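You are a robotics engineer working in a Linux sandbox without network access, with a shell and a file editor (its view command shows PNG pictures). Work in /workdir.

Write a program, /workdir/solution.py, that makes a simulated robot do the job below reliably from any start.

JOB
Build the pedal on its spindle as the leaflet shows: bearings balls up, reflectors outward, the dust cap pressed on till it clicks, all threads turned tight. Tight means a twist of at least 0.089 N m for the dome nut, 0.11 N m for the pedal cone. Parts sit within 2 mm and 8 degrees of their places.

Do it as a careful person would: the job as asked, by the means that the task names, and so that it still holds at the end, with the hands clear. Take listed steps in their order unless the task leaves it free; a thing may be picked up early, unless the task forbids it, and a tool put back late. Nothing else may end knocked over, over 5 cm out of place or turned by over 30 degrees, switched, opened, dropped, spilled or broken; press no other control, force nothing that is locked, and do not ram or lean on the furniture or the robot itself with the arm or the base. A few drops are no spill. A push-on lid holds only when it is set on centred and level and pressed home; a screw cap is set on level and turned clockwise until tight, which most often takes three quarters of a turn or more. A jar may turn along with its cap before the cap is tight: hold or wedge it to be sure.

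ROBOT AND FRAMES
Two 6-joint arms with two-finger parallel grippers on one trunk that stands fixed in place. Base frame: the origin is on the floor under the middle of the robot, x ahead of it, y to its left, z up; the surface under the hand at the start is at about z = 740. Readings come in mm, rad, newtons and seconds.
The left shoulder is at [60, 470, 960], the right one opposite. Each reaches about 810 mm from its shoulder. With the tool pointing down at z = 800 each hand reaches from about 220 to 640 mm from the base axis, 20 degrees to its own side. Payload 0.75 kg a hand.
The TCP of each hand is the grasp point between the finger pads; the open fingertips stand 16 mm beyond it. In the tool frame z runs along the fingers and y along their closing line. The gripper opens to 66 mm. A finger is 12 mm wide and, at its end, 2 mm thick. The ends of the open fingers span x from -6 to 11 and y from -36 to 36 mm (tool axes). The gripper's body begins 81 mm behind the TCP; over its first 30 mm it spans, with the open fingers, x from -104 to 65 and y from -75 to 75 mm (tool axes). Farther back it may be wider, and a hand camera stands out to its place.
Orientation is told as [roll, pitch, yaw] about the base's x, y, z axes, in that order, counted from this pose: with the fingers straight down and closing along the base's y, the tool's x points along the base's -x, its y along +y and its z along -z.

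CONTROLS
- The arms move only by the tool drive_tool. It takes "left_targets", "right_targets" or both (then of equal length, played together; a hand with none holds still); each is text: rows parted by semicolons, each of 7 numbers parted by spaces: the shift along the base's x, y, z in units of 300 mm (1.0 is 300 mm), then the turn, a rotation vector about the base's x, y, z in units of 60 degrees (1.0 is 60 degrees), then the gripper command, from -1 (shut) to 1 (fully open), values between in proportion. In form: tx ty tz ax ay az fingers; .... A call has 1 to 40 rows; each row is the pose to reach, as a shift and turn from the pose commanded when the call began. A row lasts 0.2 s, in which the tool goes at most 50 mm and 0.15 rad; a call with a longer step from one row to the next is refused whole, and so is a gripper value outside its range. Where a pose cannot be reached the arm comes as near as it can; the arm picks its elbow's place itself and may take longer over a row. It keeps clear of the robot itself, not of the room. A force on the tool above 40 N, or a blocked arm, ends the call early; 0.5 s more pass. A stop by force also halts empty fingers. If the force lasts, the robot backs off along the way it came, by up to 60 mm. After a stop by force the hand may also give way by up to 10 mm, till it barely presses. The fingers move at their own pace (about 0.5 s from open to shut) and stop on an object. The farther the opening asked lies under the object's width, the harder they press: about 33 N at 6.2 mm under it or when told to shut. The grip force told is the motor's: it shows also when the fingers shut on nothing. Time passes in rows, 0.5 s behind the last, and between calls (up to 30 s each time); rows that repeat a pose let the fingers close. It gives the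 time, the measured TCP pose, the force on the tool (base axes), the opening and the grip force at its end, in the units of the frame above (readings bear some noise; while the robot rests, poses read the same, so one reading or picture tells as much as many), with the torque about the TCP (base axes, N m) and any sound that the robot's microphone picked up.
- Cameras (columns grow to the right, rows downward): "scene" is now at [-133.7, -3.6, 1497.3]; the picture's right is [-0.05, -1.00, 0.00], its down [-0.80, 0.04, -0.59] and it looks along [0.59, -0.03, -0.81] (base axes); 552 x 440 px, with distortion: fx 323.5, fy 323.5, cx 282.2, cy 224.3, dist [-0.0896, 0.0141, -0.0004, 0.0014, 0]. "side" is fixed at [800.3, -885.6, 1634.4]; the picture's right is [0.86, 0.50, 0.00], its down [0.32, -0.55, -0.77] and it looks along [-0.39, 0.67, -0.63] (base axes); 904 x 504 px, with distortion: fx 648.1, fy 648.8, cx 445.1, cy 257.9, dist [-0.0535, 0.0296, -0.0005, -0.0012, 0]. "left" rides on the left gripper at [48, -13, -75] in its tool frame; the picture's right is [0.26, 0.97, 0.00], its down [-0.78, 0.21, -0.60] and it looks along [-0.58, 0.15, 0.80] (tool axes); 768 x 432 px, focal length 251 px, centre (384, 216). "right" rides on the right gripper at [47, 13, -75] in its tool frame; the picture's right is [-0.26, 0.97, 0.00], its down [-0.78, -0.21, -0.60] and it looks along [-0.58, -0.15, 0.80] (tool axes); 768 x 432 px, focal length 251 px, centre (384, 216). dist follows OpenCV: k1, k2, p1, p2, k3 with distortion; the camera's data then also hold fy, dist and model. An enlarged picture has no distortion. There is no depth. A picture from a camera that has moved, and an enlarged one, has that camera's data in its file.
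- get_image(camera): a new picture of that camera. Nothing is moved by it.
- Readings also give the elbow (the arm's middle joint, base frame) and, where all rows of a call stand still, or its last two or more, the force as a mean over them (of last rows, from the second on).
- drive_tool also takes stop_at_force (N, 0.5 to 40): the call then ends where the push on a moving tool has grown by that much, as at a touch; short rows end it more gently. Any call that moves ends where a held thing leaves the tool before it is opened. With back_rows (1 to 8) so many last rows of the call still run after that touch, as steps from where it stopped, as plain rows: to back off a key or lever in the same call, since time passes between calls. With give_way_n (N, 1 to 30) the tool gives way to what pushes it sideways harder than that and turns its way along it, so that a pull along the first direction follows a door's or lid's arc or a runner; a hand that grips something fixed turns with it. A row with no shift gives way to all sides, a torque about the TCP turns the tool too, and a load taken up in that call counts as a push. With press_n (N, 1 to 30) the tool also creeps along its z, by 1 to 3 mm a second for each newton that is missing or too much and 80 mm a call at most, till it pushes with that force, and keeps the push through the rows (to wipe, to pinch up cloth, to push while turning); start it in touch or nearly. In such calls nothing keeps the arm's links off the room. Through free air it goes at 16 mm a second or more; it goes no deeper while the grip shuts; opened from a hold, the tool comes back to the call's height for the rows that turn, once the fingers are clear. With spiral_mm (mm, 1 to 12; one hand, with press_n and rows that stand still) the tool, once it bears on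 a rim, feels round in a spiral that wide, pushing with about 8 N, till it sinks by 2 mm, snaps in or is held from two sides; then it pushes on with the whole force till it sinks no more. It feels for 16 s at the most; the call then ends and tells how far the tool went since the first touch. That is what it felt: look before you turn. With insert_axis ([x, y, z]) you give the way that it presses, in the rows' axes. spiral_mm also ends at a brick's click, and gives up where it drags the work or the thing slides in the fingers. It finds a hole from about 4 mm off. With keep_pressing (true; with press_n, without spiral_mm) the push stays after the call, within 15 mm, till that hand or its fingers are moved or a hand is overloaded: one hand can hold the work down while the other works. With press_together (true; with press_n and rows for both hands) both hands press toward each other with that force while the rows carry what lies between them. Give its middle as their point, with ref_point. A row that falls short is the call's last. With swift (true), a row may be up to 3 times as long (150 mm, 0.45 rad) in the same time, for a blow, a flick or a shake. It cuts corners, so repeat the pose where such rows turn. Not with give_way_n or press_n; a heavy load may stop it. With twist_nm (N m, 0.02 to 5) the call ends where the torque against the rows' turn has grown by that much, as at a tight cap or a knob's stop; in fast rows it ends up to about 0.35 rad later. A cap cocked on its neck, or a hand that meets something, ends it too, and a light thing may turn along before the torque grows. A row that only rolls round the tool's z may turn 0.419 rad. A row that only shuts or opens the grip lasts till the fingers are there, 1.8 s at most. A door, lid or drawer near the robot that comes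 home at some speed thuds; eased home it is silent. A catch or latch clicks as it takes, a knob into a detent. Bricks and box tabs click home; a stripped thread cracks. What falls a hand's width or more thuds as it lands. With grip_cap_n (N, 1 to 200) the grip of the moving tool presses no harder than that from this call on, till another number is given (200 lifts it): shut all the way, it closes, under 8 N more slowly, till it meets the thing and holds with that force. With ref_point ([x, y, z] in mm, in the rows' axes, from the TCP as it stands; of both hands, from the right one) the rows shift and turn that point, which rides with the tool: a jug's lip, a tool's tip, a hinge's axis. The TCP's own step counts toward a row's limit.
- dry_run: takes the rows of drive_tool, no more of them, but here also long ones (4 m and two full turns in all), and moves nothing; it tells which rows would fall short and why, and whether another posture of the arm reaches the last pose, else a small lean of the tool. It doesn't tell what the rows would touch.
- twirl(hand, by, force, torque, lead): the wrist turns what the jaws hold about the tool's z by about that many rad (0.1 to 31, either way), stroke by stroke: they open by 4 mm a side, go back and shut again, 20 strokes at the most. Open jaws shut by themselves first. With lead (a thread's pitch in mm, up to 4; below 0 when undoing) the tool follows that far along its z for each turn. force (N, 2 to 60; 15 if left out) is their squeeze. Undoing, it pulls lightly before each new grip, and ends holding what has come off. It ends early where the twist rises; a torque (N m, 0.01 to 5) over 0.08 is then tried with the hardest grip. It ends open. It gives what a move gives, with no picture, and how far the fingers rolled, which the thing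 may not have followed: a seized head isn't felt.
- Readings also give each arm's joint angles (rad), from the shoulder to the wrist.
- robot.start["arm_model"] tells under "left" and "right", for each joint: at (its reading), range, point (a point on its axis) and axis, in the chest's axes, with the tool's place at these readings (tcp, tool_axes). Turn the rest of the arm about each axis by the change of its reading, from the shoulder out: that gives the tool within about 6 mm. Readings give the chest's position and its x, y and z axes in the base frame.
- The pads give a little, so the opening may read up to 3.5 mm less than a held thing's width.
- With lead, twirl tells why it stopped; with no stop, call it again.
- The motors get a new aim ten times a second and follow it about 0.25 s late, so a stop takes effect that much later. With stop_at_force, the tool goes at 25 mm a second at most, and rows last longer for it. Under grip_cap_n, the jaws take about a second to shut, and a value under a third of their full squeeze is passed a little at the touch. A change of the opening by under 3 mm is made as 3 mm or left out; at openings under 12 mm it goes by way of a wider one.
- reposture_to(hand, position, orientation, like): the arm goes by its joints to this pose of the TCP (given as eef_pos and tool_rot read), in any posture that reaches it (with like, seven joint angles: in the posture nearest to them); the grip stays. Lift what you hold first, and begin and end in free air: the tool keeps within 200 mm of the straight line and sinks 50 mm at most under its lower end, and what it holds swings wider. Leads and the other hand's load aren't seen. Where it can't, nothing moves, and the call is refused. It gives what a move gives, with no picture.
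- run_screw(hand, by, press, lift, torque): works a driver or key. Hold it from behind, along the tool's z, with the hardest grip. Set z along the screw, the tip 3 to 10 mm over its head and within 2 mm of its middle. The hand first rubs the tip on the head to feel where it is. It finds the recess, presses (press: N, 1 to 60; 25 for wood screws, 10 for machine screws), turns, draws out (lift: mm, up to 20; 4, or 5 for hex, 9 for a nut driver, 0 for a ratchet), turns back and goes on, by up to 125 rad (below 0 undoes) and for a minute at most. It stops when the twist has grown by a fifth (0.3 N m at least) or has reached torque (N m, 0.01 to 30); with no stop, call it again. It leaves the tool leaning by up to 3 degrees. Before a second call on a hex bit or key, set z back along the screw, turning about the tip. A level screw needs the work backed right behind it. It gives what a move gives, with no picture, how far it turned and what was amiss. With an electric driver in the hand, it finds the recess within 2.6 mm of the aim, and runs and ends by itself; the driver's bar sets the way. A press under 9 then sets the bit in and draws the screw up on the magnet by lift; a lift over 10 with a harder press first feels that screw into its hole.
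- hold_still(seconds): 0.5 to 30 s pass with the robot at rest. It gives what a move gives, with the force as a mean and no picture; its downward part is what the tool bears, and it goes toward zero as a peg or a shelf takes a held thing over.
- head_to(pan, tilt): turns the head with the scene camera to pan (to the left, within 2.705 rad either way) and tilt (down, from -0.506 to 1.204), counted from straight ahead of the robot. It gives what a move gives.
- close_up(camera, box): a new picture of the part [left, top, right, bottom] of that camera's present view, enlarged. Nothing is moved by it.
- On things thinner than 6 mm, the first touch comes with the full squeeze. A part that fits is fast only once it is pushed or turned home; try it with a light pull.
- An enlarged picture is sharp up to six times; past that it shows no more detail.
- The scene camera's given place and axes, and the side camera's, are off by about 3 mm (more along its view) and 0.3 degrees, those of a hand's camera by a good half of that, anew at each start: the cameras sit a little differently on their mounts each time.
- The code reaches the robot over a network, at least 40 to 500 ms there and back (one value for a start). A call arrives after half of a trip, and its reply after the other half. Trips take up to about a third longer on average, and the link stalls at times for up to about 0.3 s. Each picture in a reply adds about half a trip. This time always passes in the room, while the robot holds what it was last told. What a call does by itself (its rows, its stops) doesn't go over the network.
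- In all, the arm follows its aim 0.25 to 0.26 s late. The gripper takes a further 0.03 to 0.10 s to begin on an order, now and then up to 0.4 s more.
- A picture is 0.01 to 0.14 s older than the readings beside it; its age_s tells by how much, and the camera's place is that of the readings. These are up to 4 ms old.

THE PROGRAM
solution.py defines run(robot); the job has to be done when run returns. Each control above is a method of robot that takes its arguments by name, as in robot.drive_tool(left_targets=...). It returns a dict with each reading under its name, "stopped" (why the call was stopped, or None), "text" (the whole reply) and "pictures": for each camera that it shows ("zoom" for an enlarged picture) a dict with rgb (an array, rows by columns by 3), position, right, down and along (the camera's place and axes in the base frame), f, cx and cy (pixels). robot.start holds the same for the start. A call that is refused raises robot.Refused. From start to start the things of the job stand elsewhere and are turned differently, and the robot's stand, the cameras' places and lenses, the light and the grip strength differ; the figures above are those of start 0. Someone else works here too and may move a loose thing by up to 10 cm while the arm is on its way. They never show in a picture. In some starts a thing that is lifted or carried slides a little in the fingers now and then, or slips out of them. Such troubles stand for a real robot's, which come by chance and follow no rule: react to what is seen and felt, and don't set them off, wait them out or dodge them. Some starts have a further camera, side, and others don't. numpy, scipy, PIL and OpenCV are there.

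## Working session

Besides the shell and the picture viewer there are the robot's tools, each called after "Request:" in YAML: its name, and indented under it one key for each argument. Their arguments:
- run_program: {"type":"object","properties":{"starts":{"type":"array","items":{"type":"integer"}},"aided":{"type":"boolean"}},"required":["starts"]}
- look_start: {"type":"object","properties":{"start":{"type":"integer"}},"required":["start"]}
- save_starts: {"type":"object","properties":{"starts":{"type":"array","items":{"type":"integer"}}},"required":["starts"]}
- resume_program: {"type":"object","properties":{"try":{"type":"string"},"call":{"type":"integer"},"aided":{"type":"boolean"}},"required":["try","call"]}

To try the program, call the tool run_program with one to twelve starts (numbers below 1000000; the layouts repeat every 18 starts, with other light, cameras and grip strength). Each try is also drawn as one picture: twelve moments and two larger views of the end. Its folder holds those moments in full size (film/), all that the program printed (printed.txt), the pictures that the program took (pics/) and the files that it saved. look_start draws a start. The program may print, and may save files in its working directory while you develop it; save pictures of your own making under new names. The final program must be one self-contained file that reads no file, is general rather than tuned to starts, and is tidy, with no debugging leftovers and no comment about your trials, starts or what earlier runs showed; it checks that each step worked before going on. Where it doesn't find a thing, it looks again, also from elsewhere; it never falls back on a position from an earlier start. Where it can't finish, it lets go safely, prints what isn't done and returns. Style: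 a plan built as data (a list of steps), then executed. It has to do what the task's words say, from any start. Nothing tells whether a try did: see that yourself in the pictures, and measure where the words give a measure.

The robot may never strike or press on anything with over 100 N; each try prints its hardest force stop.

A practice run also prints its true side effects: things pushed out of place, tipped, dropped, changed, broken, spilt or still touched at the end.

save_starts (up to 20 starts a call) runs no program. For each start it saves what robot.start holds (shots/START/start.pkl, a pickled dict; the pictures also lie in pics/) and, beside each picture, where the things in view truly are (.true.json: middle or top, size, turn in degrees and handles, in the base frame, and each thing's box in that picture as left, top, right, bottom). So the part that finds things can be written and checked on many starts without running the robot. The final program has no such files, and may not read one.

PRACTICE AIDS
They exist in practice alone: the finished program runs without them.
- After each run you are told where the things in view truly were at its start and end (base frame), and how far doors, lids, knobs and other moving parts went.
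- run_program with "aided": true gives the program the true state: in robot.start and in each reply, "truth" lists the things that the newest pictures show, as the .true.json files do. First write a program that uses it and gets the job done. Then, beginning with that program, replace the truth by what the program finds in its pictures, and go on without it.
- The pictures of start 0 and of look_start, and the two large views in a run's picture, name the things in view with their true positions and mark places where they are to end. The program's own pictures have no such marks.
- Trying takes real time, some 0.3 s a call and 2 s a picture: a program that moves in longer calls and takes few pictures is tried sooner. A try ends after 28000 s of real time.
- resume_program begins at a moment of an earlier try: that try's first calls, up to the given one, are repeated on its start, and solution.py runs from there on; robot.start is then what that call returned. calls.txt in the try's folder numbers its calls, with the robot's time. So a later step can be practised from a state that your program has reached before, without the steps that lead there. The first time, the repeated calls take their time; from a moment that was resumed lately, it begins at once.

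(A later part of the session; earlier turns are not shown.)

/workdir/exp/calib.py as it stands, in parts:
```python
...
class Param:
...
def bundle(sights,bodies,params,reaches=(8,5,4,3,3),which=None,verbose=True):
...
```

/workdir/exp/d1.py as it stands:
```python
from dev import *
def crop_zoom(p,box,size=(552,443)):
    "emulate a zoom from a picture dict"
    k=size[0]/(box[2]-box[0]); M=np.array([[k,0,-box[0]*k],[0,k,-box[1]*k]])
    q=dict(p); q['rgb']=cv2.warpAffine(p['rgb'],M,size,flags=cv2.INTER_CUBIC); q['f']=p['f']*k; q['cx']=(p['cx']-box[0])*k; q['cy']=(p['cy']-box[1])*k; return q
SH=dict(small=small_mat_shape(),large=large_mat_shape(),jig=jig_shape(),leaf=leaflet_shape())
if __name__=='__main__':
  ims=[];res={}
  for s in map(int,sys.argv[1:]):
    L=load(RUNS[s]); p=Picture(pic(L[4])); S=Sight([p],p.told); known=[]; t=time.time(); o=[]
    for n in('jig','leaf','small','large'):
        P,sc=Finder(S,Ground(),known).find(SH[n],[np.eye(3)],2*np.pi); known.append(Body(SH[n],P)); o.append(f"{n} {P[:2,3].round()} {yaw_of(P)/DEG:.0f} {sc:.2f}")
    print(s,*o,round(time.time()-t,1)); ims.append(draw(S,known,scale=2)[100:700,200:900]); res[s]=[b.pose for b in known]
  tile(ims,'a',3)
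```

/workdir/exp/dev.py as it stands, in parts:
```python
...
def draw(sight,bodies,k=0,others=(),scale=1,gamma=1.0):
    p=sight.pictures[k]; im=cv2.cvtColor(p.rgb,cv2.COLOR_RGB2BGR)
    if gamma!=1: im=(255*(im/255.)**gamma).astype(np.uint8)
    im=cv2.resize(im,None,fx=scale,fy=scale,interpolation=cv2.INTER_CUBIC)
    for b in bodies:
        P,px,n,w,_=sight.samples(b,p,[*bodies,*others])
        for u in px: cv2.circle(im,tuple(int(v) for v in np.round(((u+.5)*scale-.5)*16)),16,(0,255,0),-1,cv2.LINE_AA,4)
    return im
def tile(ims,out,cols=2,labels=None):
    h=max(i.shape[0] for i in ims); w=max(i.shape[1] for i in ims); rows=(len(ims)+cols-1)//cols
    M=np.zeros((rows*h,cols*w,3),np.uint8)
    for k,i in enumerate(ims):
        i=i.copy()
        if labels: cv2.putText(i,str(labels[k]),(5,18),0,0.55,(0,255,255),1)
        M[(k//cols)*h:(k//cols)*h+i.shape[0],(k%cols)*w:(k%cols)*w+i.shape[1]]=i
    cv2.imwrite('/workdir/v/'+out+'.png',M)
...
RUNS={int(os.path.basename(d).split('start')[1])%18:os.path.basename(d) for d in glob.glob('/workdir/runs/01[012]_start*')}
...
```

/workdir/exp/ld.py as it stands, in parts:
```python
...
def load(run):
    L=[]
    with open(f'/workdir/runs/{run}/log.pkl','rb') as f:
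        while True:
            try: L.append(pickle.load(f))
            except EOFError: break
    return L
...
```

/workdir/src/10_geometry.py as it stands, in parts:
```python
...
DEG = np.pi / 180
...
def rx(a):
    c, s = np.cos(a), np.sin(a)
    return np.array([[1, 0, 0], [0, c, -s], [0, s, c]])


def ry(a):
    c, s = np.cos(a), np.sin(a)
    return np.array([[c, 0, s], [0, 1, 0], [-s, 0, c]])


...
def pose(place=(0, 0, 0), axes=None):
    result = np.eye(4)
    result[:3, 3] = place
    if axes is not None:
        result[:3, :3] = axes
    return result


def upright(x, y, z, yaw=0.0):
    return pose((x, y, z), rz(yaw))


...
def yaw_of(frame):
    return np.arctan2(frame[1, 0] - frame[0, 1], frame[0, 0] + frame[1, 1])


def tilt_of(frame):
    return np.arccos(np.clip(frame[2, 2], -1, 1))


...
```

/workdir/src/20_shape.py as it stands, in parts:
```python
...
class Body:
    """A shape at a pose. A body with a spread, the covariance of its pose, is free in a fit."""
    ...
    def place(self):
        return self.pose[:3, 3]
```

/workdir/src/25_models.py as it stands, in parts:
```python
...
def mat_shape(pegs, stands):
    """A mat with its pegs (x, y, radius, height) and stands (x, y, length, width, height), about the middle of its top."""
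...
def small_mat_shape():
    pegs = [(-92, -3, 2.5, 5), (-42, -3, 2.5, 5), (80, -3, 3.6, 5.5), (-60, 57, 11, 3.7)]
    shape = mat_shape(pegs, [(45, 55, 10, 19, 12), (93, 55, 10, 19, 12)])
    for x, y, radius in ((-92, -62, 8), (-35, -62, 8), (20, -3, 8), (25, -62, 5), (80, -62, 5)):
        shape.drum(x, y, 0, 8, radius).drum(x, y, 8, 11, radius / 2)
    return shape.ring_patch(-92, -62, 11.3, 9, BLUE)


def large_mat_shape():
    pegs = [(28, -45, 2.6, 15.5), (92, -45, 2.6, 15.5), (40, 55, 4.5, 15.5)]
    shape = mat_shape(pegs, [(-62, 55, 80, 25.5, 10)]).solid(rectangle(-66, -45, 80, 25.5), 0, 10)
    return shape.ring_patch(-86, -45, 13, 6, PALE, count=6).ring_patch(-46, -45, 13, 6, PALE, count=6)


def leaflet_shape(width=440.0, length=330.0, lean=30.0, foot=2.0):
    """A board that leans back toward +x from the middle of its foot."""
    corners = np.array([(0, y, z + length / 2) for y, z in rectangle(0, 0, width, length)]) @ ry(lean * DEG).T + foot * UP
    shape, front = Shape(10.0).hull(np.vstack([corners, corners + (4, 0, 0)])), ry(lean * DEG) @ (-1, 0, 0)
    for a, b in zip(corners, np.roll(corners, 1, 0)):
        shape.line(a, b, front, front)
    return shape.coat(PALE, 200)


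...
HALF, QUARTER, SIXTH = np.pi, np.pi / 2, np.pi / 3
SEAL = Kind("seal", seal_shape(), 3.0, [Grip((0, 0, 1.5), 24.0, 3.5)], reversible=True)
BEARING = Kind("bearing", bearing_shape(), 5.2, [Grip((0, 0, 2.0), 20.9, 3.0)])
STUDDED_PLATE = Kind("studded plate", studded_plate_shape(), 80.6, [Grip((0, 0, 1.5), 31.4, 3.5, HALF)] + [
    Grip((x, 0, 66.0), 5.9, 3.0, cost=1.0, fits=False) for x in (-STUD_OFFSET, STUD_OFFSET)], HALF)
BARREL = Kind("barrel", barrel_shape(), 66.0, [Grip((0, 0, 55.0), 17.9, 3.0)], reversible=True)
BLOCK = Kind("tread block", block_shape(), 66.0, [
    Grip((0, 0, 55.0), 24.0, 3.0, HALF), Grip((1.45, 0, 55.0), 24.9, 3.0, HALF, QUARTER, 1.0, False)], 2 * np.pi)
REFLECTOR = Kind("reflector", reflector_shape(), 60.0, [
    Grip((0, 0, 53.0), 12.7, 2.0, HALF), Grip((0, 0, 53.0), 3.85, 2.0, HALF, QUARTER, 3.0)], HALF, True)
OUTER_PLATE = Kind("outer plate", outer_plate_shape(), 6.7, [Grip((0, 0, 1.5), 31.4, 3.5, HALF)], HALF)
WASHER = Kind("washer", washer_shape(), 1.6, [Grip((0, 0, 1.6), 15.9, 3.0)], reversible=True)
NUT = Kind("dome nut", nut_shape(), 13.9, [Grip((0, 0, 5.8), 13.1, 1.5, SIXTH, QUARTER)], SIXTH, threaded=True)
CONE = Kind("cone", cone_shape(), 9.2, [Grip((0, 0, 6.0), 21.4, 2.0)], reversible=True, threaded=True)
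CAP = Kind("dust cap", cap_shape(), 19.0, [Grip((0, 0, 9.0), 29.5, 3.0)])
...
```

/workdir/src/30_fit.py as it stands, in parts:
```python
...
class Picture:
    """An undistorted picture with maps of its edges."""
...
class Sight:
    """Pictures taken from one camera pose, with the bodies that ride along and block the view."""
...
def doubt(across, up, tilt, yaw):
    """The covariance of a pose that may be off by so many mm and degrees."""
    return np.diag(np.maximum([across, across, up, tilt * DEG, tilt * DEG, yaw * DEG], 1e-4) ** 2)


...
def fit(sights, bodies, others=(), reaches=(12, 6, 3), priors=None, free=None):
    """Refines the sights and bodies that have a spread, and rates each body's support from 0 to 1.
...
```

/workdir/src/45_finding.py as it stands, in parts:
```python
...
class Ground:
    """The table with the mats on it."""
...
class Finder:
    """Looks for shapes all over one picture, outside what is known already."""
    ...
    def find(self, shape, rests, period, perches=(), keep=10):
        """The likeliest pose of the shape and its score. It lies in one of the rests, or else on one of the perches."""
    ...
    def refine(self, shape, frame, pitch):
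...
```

View /workdir/v/a.png

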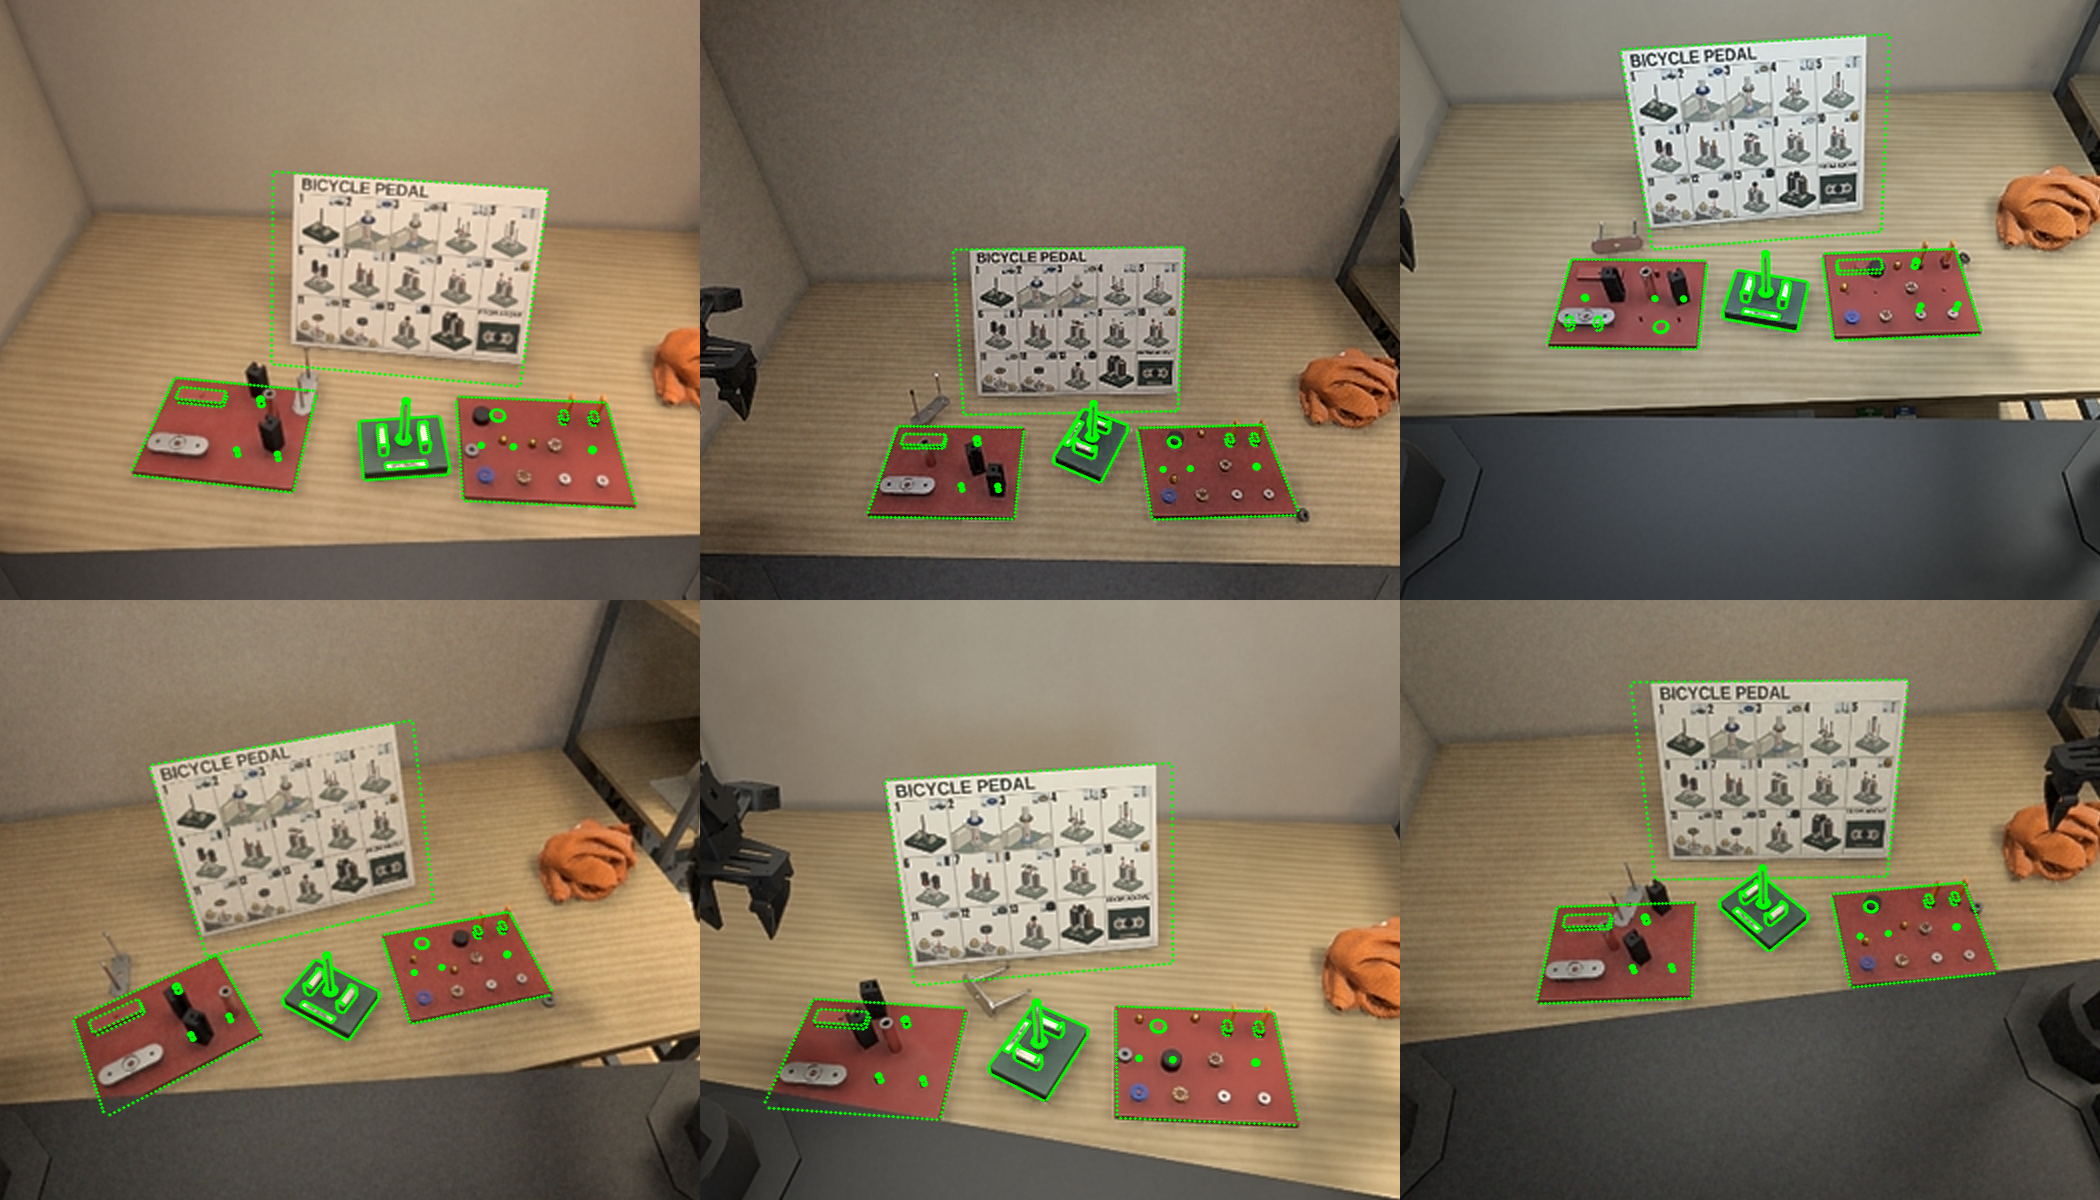

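```bash
cd /workdir && sed -i 's/def leaflet_shape(width=440.0, length=330.0/def leaflet_shape(width=420.0, length=297.0/' src/25_models.py && cd exp && cat > d2.py <<'E'
from d1 import *
SS=[];BB=[]
for s in range(18):
    L=load(RUNS[s]); p=Picture(pic(L[4])); S=Sight([p],p.told)
    P,sc=Finder(S,Ground(),[]).find(SH['leaf'],[np.eye(3)],2*np.pi); print(s,P[:2,3],round(yaw_of(P)/DEG),round(sc,2),end='; ')
    S.pictures+=[Picture(pic(L[k])) for k in(5,6)]; S.spread=doubt(3,4,.3,.3); SS.append(S); BB.append(Body(SH['leaf'],P,doubt(20,0,0,3)))
pa=Param(leaflet_shape,sig=10)
bundle(SS,BB,{b:pa for b in BB},which=lambda s:[BB[SS.index(s)]],reaches=(14,10,8,5,4,3,3))
for S,b in zip(SS,BB): S.spread=None; fit([S],[b],(),(3,)); print(round(b.support,2),end=' ')
tile([draw(S,[b],k,scale=1) for S,b in list(zip(SS,BB))[:6] for k in(0,1)],'a',4)
E
OPENBLAS_NUM_THREADS=1 python d2.py
```

```text
0 [584.14 -83.88] -8 0.57; 1 [ 652.08 -103.82] -11 0.52; 2 [669.65 -23.8 ] -10 0.63; 3 [668.8    8.92] 7 0.83; 4 [577.18  -3.65] 3 0.67; 5 [695.89 168.92] 15 0.62; 6 [638.22 -89.29] -6 0.74; 7 [660.09  32.16] 7 0.8; 8 [588.86  -4.15] 3 0.61; 9 [658.46 -59.89] -2 0.57; 10 [608.93  63.15] -1 0.54; 11 [600.48  66.53] -2 0.56; 12 [584.1   64.71] 13 0.52; 13 [632.     2.65] 5 0.68; 14 [674.17  67.22] 4 0.81; 15 [514.79 184.28] 17 0.64; 16 [ 522.97 -111.75] -6 0.59; 17 [708.85  14.26] 14 0.59; Traceback (most recent call last):
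  File "/workdir/exp/d2.py", line 7, in <module>
    pa=Param(leaflet_shape,sig=10)
       ^^^^^
NameError: name 'Param' is not defined. Did you mean: 'Part'?
```

View /workdir/v/a.png

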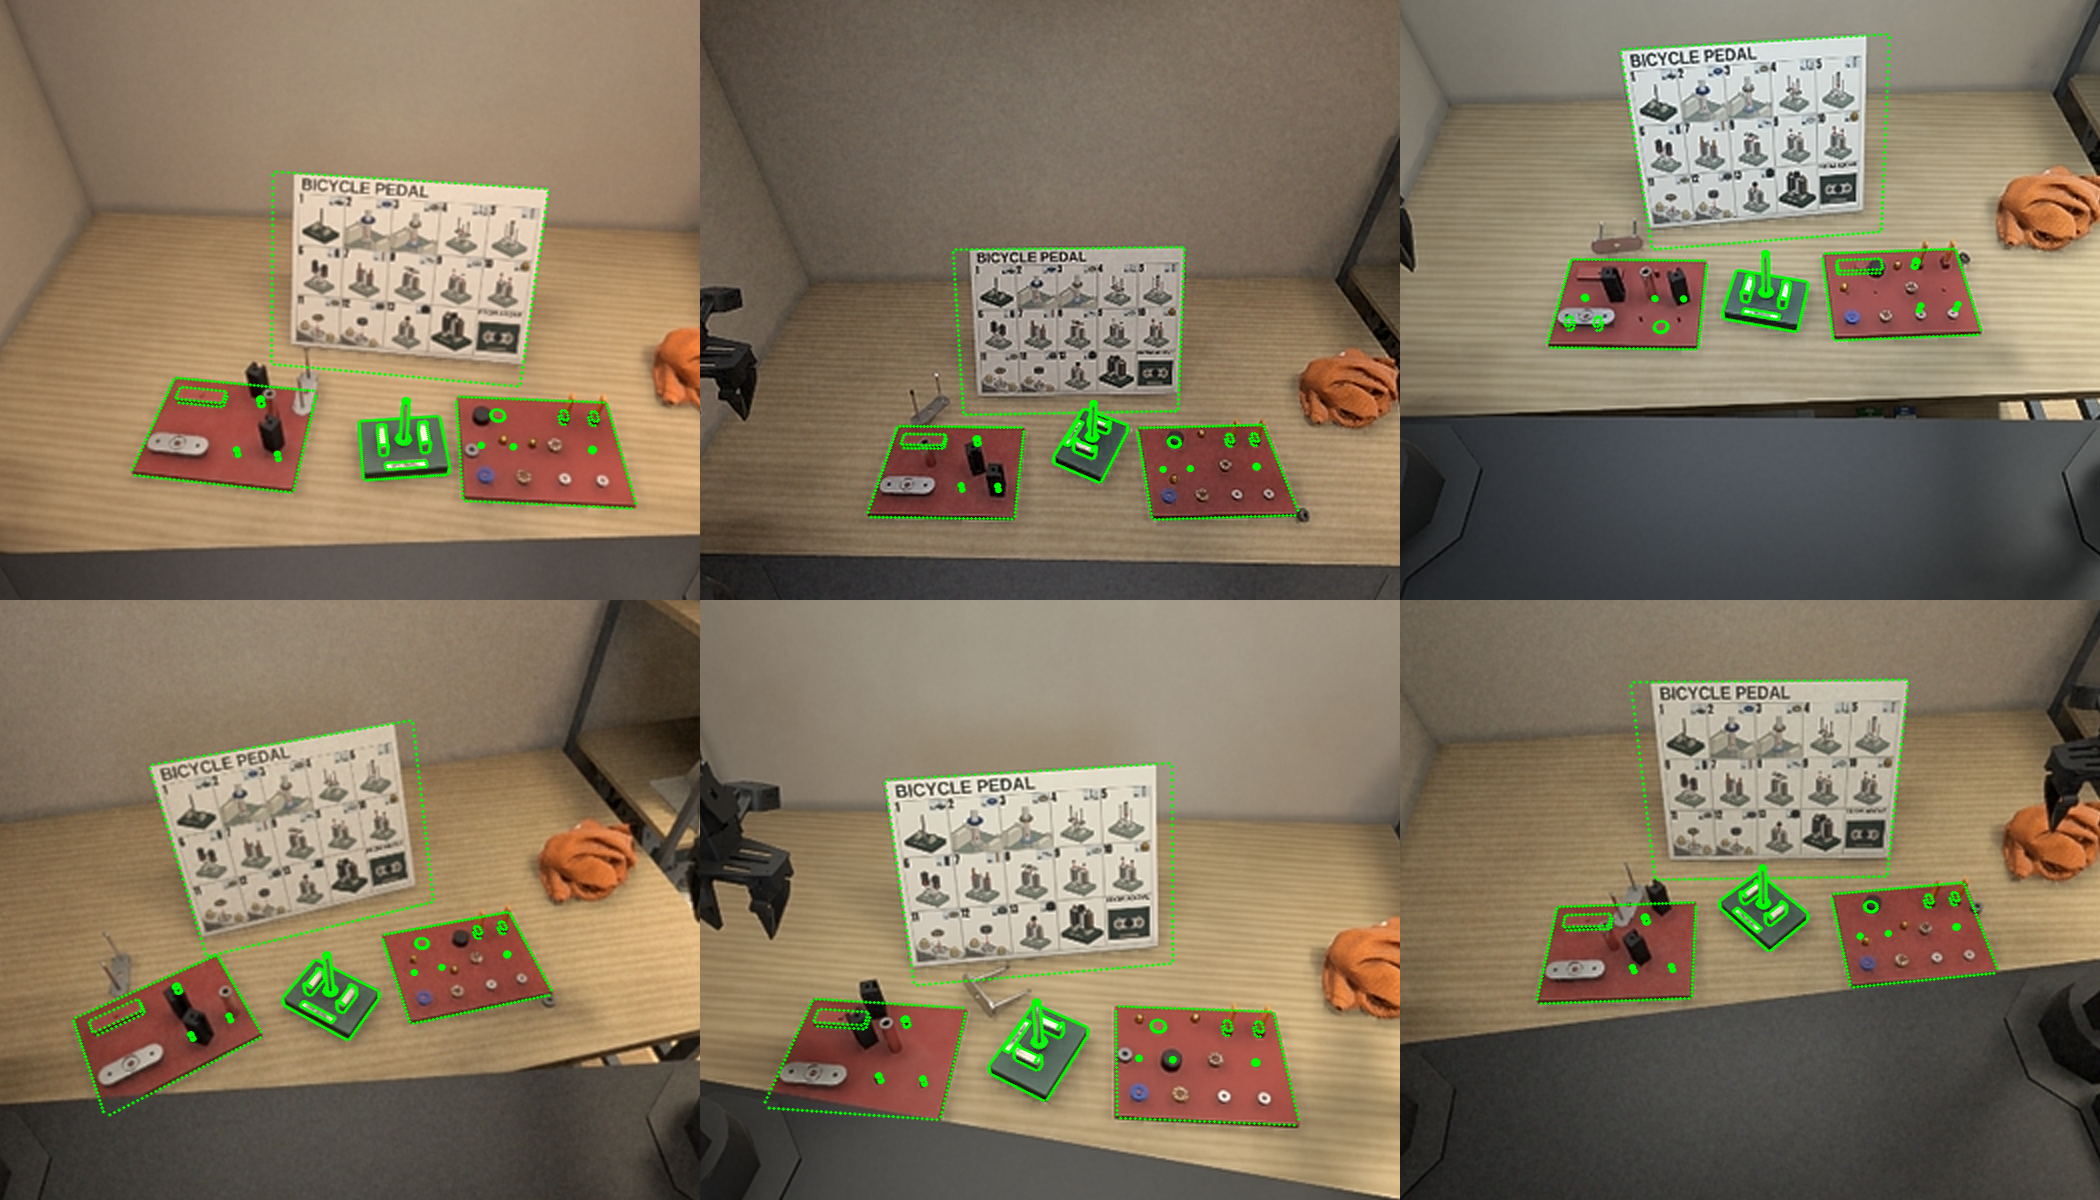

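```bash
cd /workdir/exp && sed -i '1a from calib import Param,bundle' d2.py && sed -i "s/; print(s,P\[:2,3\].*$//" d2.py && OPENBLAS_NUM_THREADS=1 python d2.py
```

```text
leaflet_shape width=409.12(2.58) length=304.93(3.69) lean=29.00(3.45) foot=-3.62(4.50)
0.78 0.74 0.82 0.83 0.76 0.77 0.8 0.82 0.82 0.56 0.81 0.85 0.74 0.79 0.8 0.53 0.75 0.79 
```

```bash
cd /workdir && sed -i 's/def leaflet_shape(width=420.0, length=297.0, lean=30.0, foot=2.0)/def leaflet_shape(width=408.0, length=303.0, lean=30.0)/; s/ @ ry(lean \* DEG).T + foot \* UP/ @ ry(lean * DEG).T/; s/11.3, 9, BLUE)/11.3, 9, BLUE, count=30)/; s/PALE, count=6)/PALE)/g' src/25_models.py && cd exp && cat > d3.py <<'E'
from d1 import *
I=np.eye(3)
plain=mat_shape([],[])
def landmarks(s):
    f=f'/tmp/lm{s}.pkl'; L=load(RUNS[s]); p=Picture(pic(L[4])); Z=[Picture(pic(L[k])) for k in(5,6,7)]
    if not os.path.exists(f):
        S=Sight([p],p.told); known=[]
        for sh,per in((SH['jig'],HALF),(SH['leaf'],2*np.pi),(plain,HALF),(plain,HALF)):
            P,sc=Finder(S,Ground(),known).find(sh,[I],per); known.append(Body(sh,P))
        jig,leaf,*mats=known; mats.sort(key=lambda m:-m.place[1]); out=[]
        for b,z,shapes in((mats[0],Z[0],('large','small')),(mats[1],Z[1],('large','small')),(jig,Z[2],('jig',))):
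            F=Finder(Sight([z],p.told),Ground(),[]); r=[(F.refine(SH[n],b.pose@upright(0,0,0,a),3),n) for n in shapes for a in(0,HALF)]
            r.sort(key=lambda x:-x[0][1]); print(r[0][1],[round(float(x[0][1]),2) for x in r[:2]],end=' '); out.append(Body(SH[r[0][1]],r[0][0][0],doubt(5,0,0,2)))
        S=Sight(Z,p.told,doubt(3,4,.3,.3)); fit([S],out,(),(6,4,3,3)); print([round(b.support,2) for b in out])
        pickle.dump([S.pose]+[b.pose for b in out+[leaf]],open(f,'wb'))
    C,*P=pickle.load(open(f,'rb'))
    return L,C,Z,[Body(SH[n],q) for n,q in zip(('large','small','jig','leaf'),P)]
SIDE=[rx(QUARTER)]
KIT=[(1,REFLECTOR,(45,55,0),[ry(QUARTER)]),(1,REFLECTOR,(93,55,0),[ry(QUARTER)]),(1,SEAL,(-92,-62,8.3),[]),(0,BLOCK,None,[]),(0,BLOCK,None,[]),(1,CAP,None,[]),(0,OUTER_PLATE,(-66,-45,10),[]),
(1,BEARING,(-35,-62,8.3),[]),(1,BEARING,(20,-3,8.3),[]),(1,NUT,None,[]),(1,NUT,None,[]),(1,WASHER,(25,-62,8.8),[]),(1,WASHER,(80,-62,8.8),[]),(0,STUDDED_PLATE,None,[rx(99*DEG)]),(0,BARREL,None,SIDE),(1,CONE,None,SIDE)]
if __name__=='__main__':
  ims=[]
  for s in map(int,sys.argv[2:]):
    L,C,Z,B=landmarks(s); G=Ground(B[:2]); t=time.time(); o=[]; parts=[]
    for m,kind,perch,rests in KIT:
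        F=Finder(Sight([Z[m]],C),G,B+parts)
        P,sc=F.find(kind.shape,[I]+rests,kind.period,[B[m].pose@pose(perch)] if perch else [])
        parts.append(Body(kind.shape,P,name=kind.name)); o.append(f"{kind.name[:4]} {sc:.2f}"+(f"/{tilt_of(P)/DEG:.0f}" if tilt_of(P)>.03 else ''))
    neg=[f"{kind.name[:4]} {Finder(Sight([Z[m]],C),G,B+parts).find(kind.shape,[I]+rests,kind.period)[1]:.2f}" for m,kind,_,rests in {k[1].name:k for k in KIT}.values()] if os.environ.get('NEG') else []
    print(s,*o,round(time.time()-t,1),*(['\n  neg']+neg if neg else [])); ims+=[draw(Sight(Z,C),parts,k,B) for k in(0,1)]
    pickle.dump([(p.name,p.pose) for p in parts],open(f'/tmp/parts{s}.pkl','wb'))
  tile(ims,sys.argv[1],4)
E
export OPENBLAS_NUM_THREADS=1; python d3.py a 0 1 2 3 4 5 6 7 > /tmp/o1 2>&1 & python d3.py b 8 9 10 11 12 13 14 15 16 17 > /tmp/o2 2>&1; wait; cat /tmp/o1 /tmp/o2
```

```text
large [0.66, 0.42] small [0.72, 0.49] jig [0.71, 0.53] [0.77, 0.79, 0.86]
0 refl 0.56 refl 0.58 seal 0.88 trea 0.77 trea 0.65 dust 0.65 oute 0.79 bear 0.70 bear 0.63 dome 0.55 dome 0.53 wash 0.86 wash 0.86 stud 0.63 barr 0.83 cone 0.82 20.7
large [0.72, 0.47] small [0.73, 0.5] jig [0.68, 0.53] [0.79, 0.82, 0.84]
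1 refl 0.55 refl 0.55 seal 0.88 trea 0.77 trea 0.75 dust 0.68 oute 0.80 bear 0.49 bear 0.51 dome 0.57 dome 0.54 wash 0.85 wash 0.85 stud 0.63/6 barr 0.67 cone 0.82 19.3
large [0.63, 0.41] small [0.75, 0.52] jig [0.64, 0.55] [0.68, 0.83, 0.82]
2 refl 0.52 refl 0.55 seal 0.87 trea 0.80 trea 0.78 dust 0.65 oute 0.78 bear 0.53 bear 0.41 dome 0.56 dome 0.54 wash 0.84 wash 0.84 stud 0.37/102 barr 0.72 cone 0.42/90 19.1
large [0.62, 0.41] small [0.65, 0.41] jig [0.68, 0.5] [0.77, 0.73, 0.85]
3 refl 0.58 refl 0.61 seal 0.89 trea 0.75 trea 0.74 dust 0.65 oute 0.79 bear 0.52 bear 0.49 dome 0.58 dome 0.55 wash 0.82 wash 0.83 stud 0.60 barr 0.86 cone 0.73 19.3
large [0.66, 0.49] small [0.67, 0.48] jig [0.69, 0.51] [0.77, 0.77, 0.88]
4 refl 0.61 refl 0.61 seal 0.88 trea 0.78 trea 0.76 dust 0.68 oute 0.81 bear 0.50 bear 0.45 dome 0.51 dome 0.48 wash 0.86 wash 0.86 stud 0.59/6 barr 0.80 cone 0.58/37 21.0
large [0.66, 0.47] small [0.7, 0.48] jig [0.69, 0.5] [0.75, 0.73, 0.85]
5 refl 0.60 refl 0.61 seal 0.88 trea 0.76 trea 0.76 dust 0.63 oute 0.77 bear 0.56 bear 0.51 dome 0.57 dome 0.57 wash 0.83 wash 0.83 stud 0.59/8 barr 0.76 cone 0.28 18.2
large [0.64, 0.48] small [0.72, 0.48] jig [0.68, 0.5] [0.74, 0.78, 0.83]
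6 refl 0.57 refl 0.59 seal 0.88 trea 0.79 trea 0.78 dust 0.65 oute 0.79 bear 0.63 bear 0.59 dome 0.58 dome 0.55 wash 0.84 wash 0.82 stud 0.61 barr 0.70 cone 0.69/39 23.0
large [0.75, 0.52] small [0.71, 0.46] jig [0.68, 0.52] [0.84, 0.78, 0.85]
7 refl 0.60 refl 0.61 seal 0.87 trea 0.75 trea 0.71 dust 0.68 oute 0.78 bear 0.52 bear 0.44 dome 0.56 dome 0.55 wash 0.84 wash 0.82 stud 0.21/109 barr 0.84 cone 0.62/90 22.5
large [0.6, 0.4] small [0.72, 0.49] jig [0.66, 0.51] [0.76, 0.77, 0.84]
8 refl 0.58 refl 0.61 seal 0.87 trea 0.73 trea 0.70 dust 0.69 oute 0.80 bear 0.55 bear 0.48 dome 0.56 dome 0.56 wash 0.85 wash 0.85 stud 0.64/8 barr 0.85 cone 0.71 23.1
large [0.6, 0.41] small [0.66, 0.47] jig [0.71, 0.55] [0.72, 0.74, 0.86]
9 refl 0.66 refl 0.64 seal 0.87 trea 0.78 trea 0.76 dust 0.63 oute 0.77 bear 0.49 bear 0.43 dome 0.56 dome 0.54 wash 0.84 wash 0.84 stud 0.38/100 barr 0.72 cone 0.30 20.5
large [0.65, 0.43] small [0.71, 0.47] jig [0.71, 0.52] [0.74, 0.79, 0.85]
10 refl 0.55 refl 0.58 seal 0.88 trea 0.76 trea 0.76 dust 0.69 oute 0.78 bear 0.60 bear 0.51 dome 0.58 dome 0.49 wash 0.85 wash 0.84 stud 0.59/12 barr 0.65 cone 0.74 22.7
large [0.71, 0.46] small [0.72, 0.46] jig [0.68, 0.51] [0.82, 0.77, 0.87]
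11 refl 0.56 refl 0.56 seal 0.87 trea 0.76 trea 0.71 dust 0.66 oute 0.79 bear 0.63 bear 0.49 dome 0.56 dome 0.52 wash 0.86 wash 0.86 stud 0.63 barr 0.66 cone 0.35/90 21.5
large [0.68, 0.49] small [0.71, 0.47] jig [0.67, 0.5] [0.75, 0.77, 0.84]
12 refl 0.58 refl 0.59 seal 0.88 trea 0.75 trea 0.71 dust 0.65 oute 0.82 bear 0.73 bear 0.57 dome 0.55 dome 0.54 wash 0.85 wash 0.84 stud 0.60 barr 0.85 cone 0.77 21.4
large [0.66, 0.44] small [0.7, 0.48] jig [0.67, 0.49] [0.75, 0.75, 0.84]
13 refl 0.57 refl 0.60 seal 0.87 trea 0.71 trea 0.68 dust 0.69 oute 0.79 bear 0.56 bear 0.49 dome 0.59 dome 0.52 wash 0.85 wash 0.84 stud 0.59/8 barr 0.86 cone 0.76 23.0
large [0.67, 0.44] small [0.7, 0.46] jig [0.65, 0.53] [0.74, 0.78, 0.82]
14 refl 0.61 refl 0.61 seal 0.89 trea 0.75 trea 0.72 dust 0.69 oute 0.79 bear 0.55 bear 0.47 dome 0.59 dome 0.49 wash 0.84 wash 0.83 stud 0.63/12 barr 0.69 cone 0.76 20.6
large [0.0, 0.0] small [0.62, 0.48] jig [0.65, 0.49] [0.59, 0.72, 0.86]
15 refl 0.57 refl 0.57 seal 0.89 trea 0.77 trea 0.69 dust 0.63 oute 0.72 bear 0.64 bear 0.56 dome 0.57 dome 0.55 wash 0.87 wash 0.87 stud 0.46/99 barr 0.84 cone 0.82 21.2
large [0.66, 0.42] small [0.59, 0.43] jig [0.65, 0.49] [0.74, 0.66, 0.83]
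16 refl 0.62 refl 0.63 seal 0.88 trea 0.74 trea 0.73 dust 0.68 oute 0.82 bear 0.58 bear 0.53 dome 0.56 dome 0.55 wash 0.86 wash 0.85 stud 0.65 barr 0.78 cone 0.76 21.4
large [0.71, 0.49] small [0.67, 0.46] jig [0.7, 0.52] [0.82, 0.73, 0.87]
17 refl 0.60 refl 0.63 seal 0.88 trea 0.79 trea 0.70 dust 0.66 oute 0.78 bear 0.46 bear 0.44 dome 0.55 dome 0.53 wash 0.84 wash 0.82 stud 0.62 barr 0.80 cone 0.76 18.6
```

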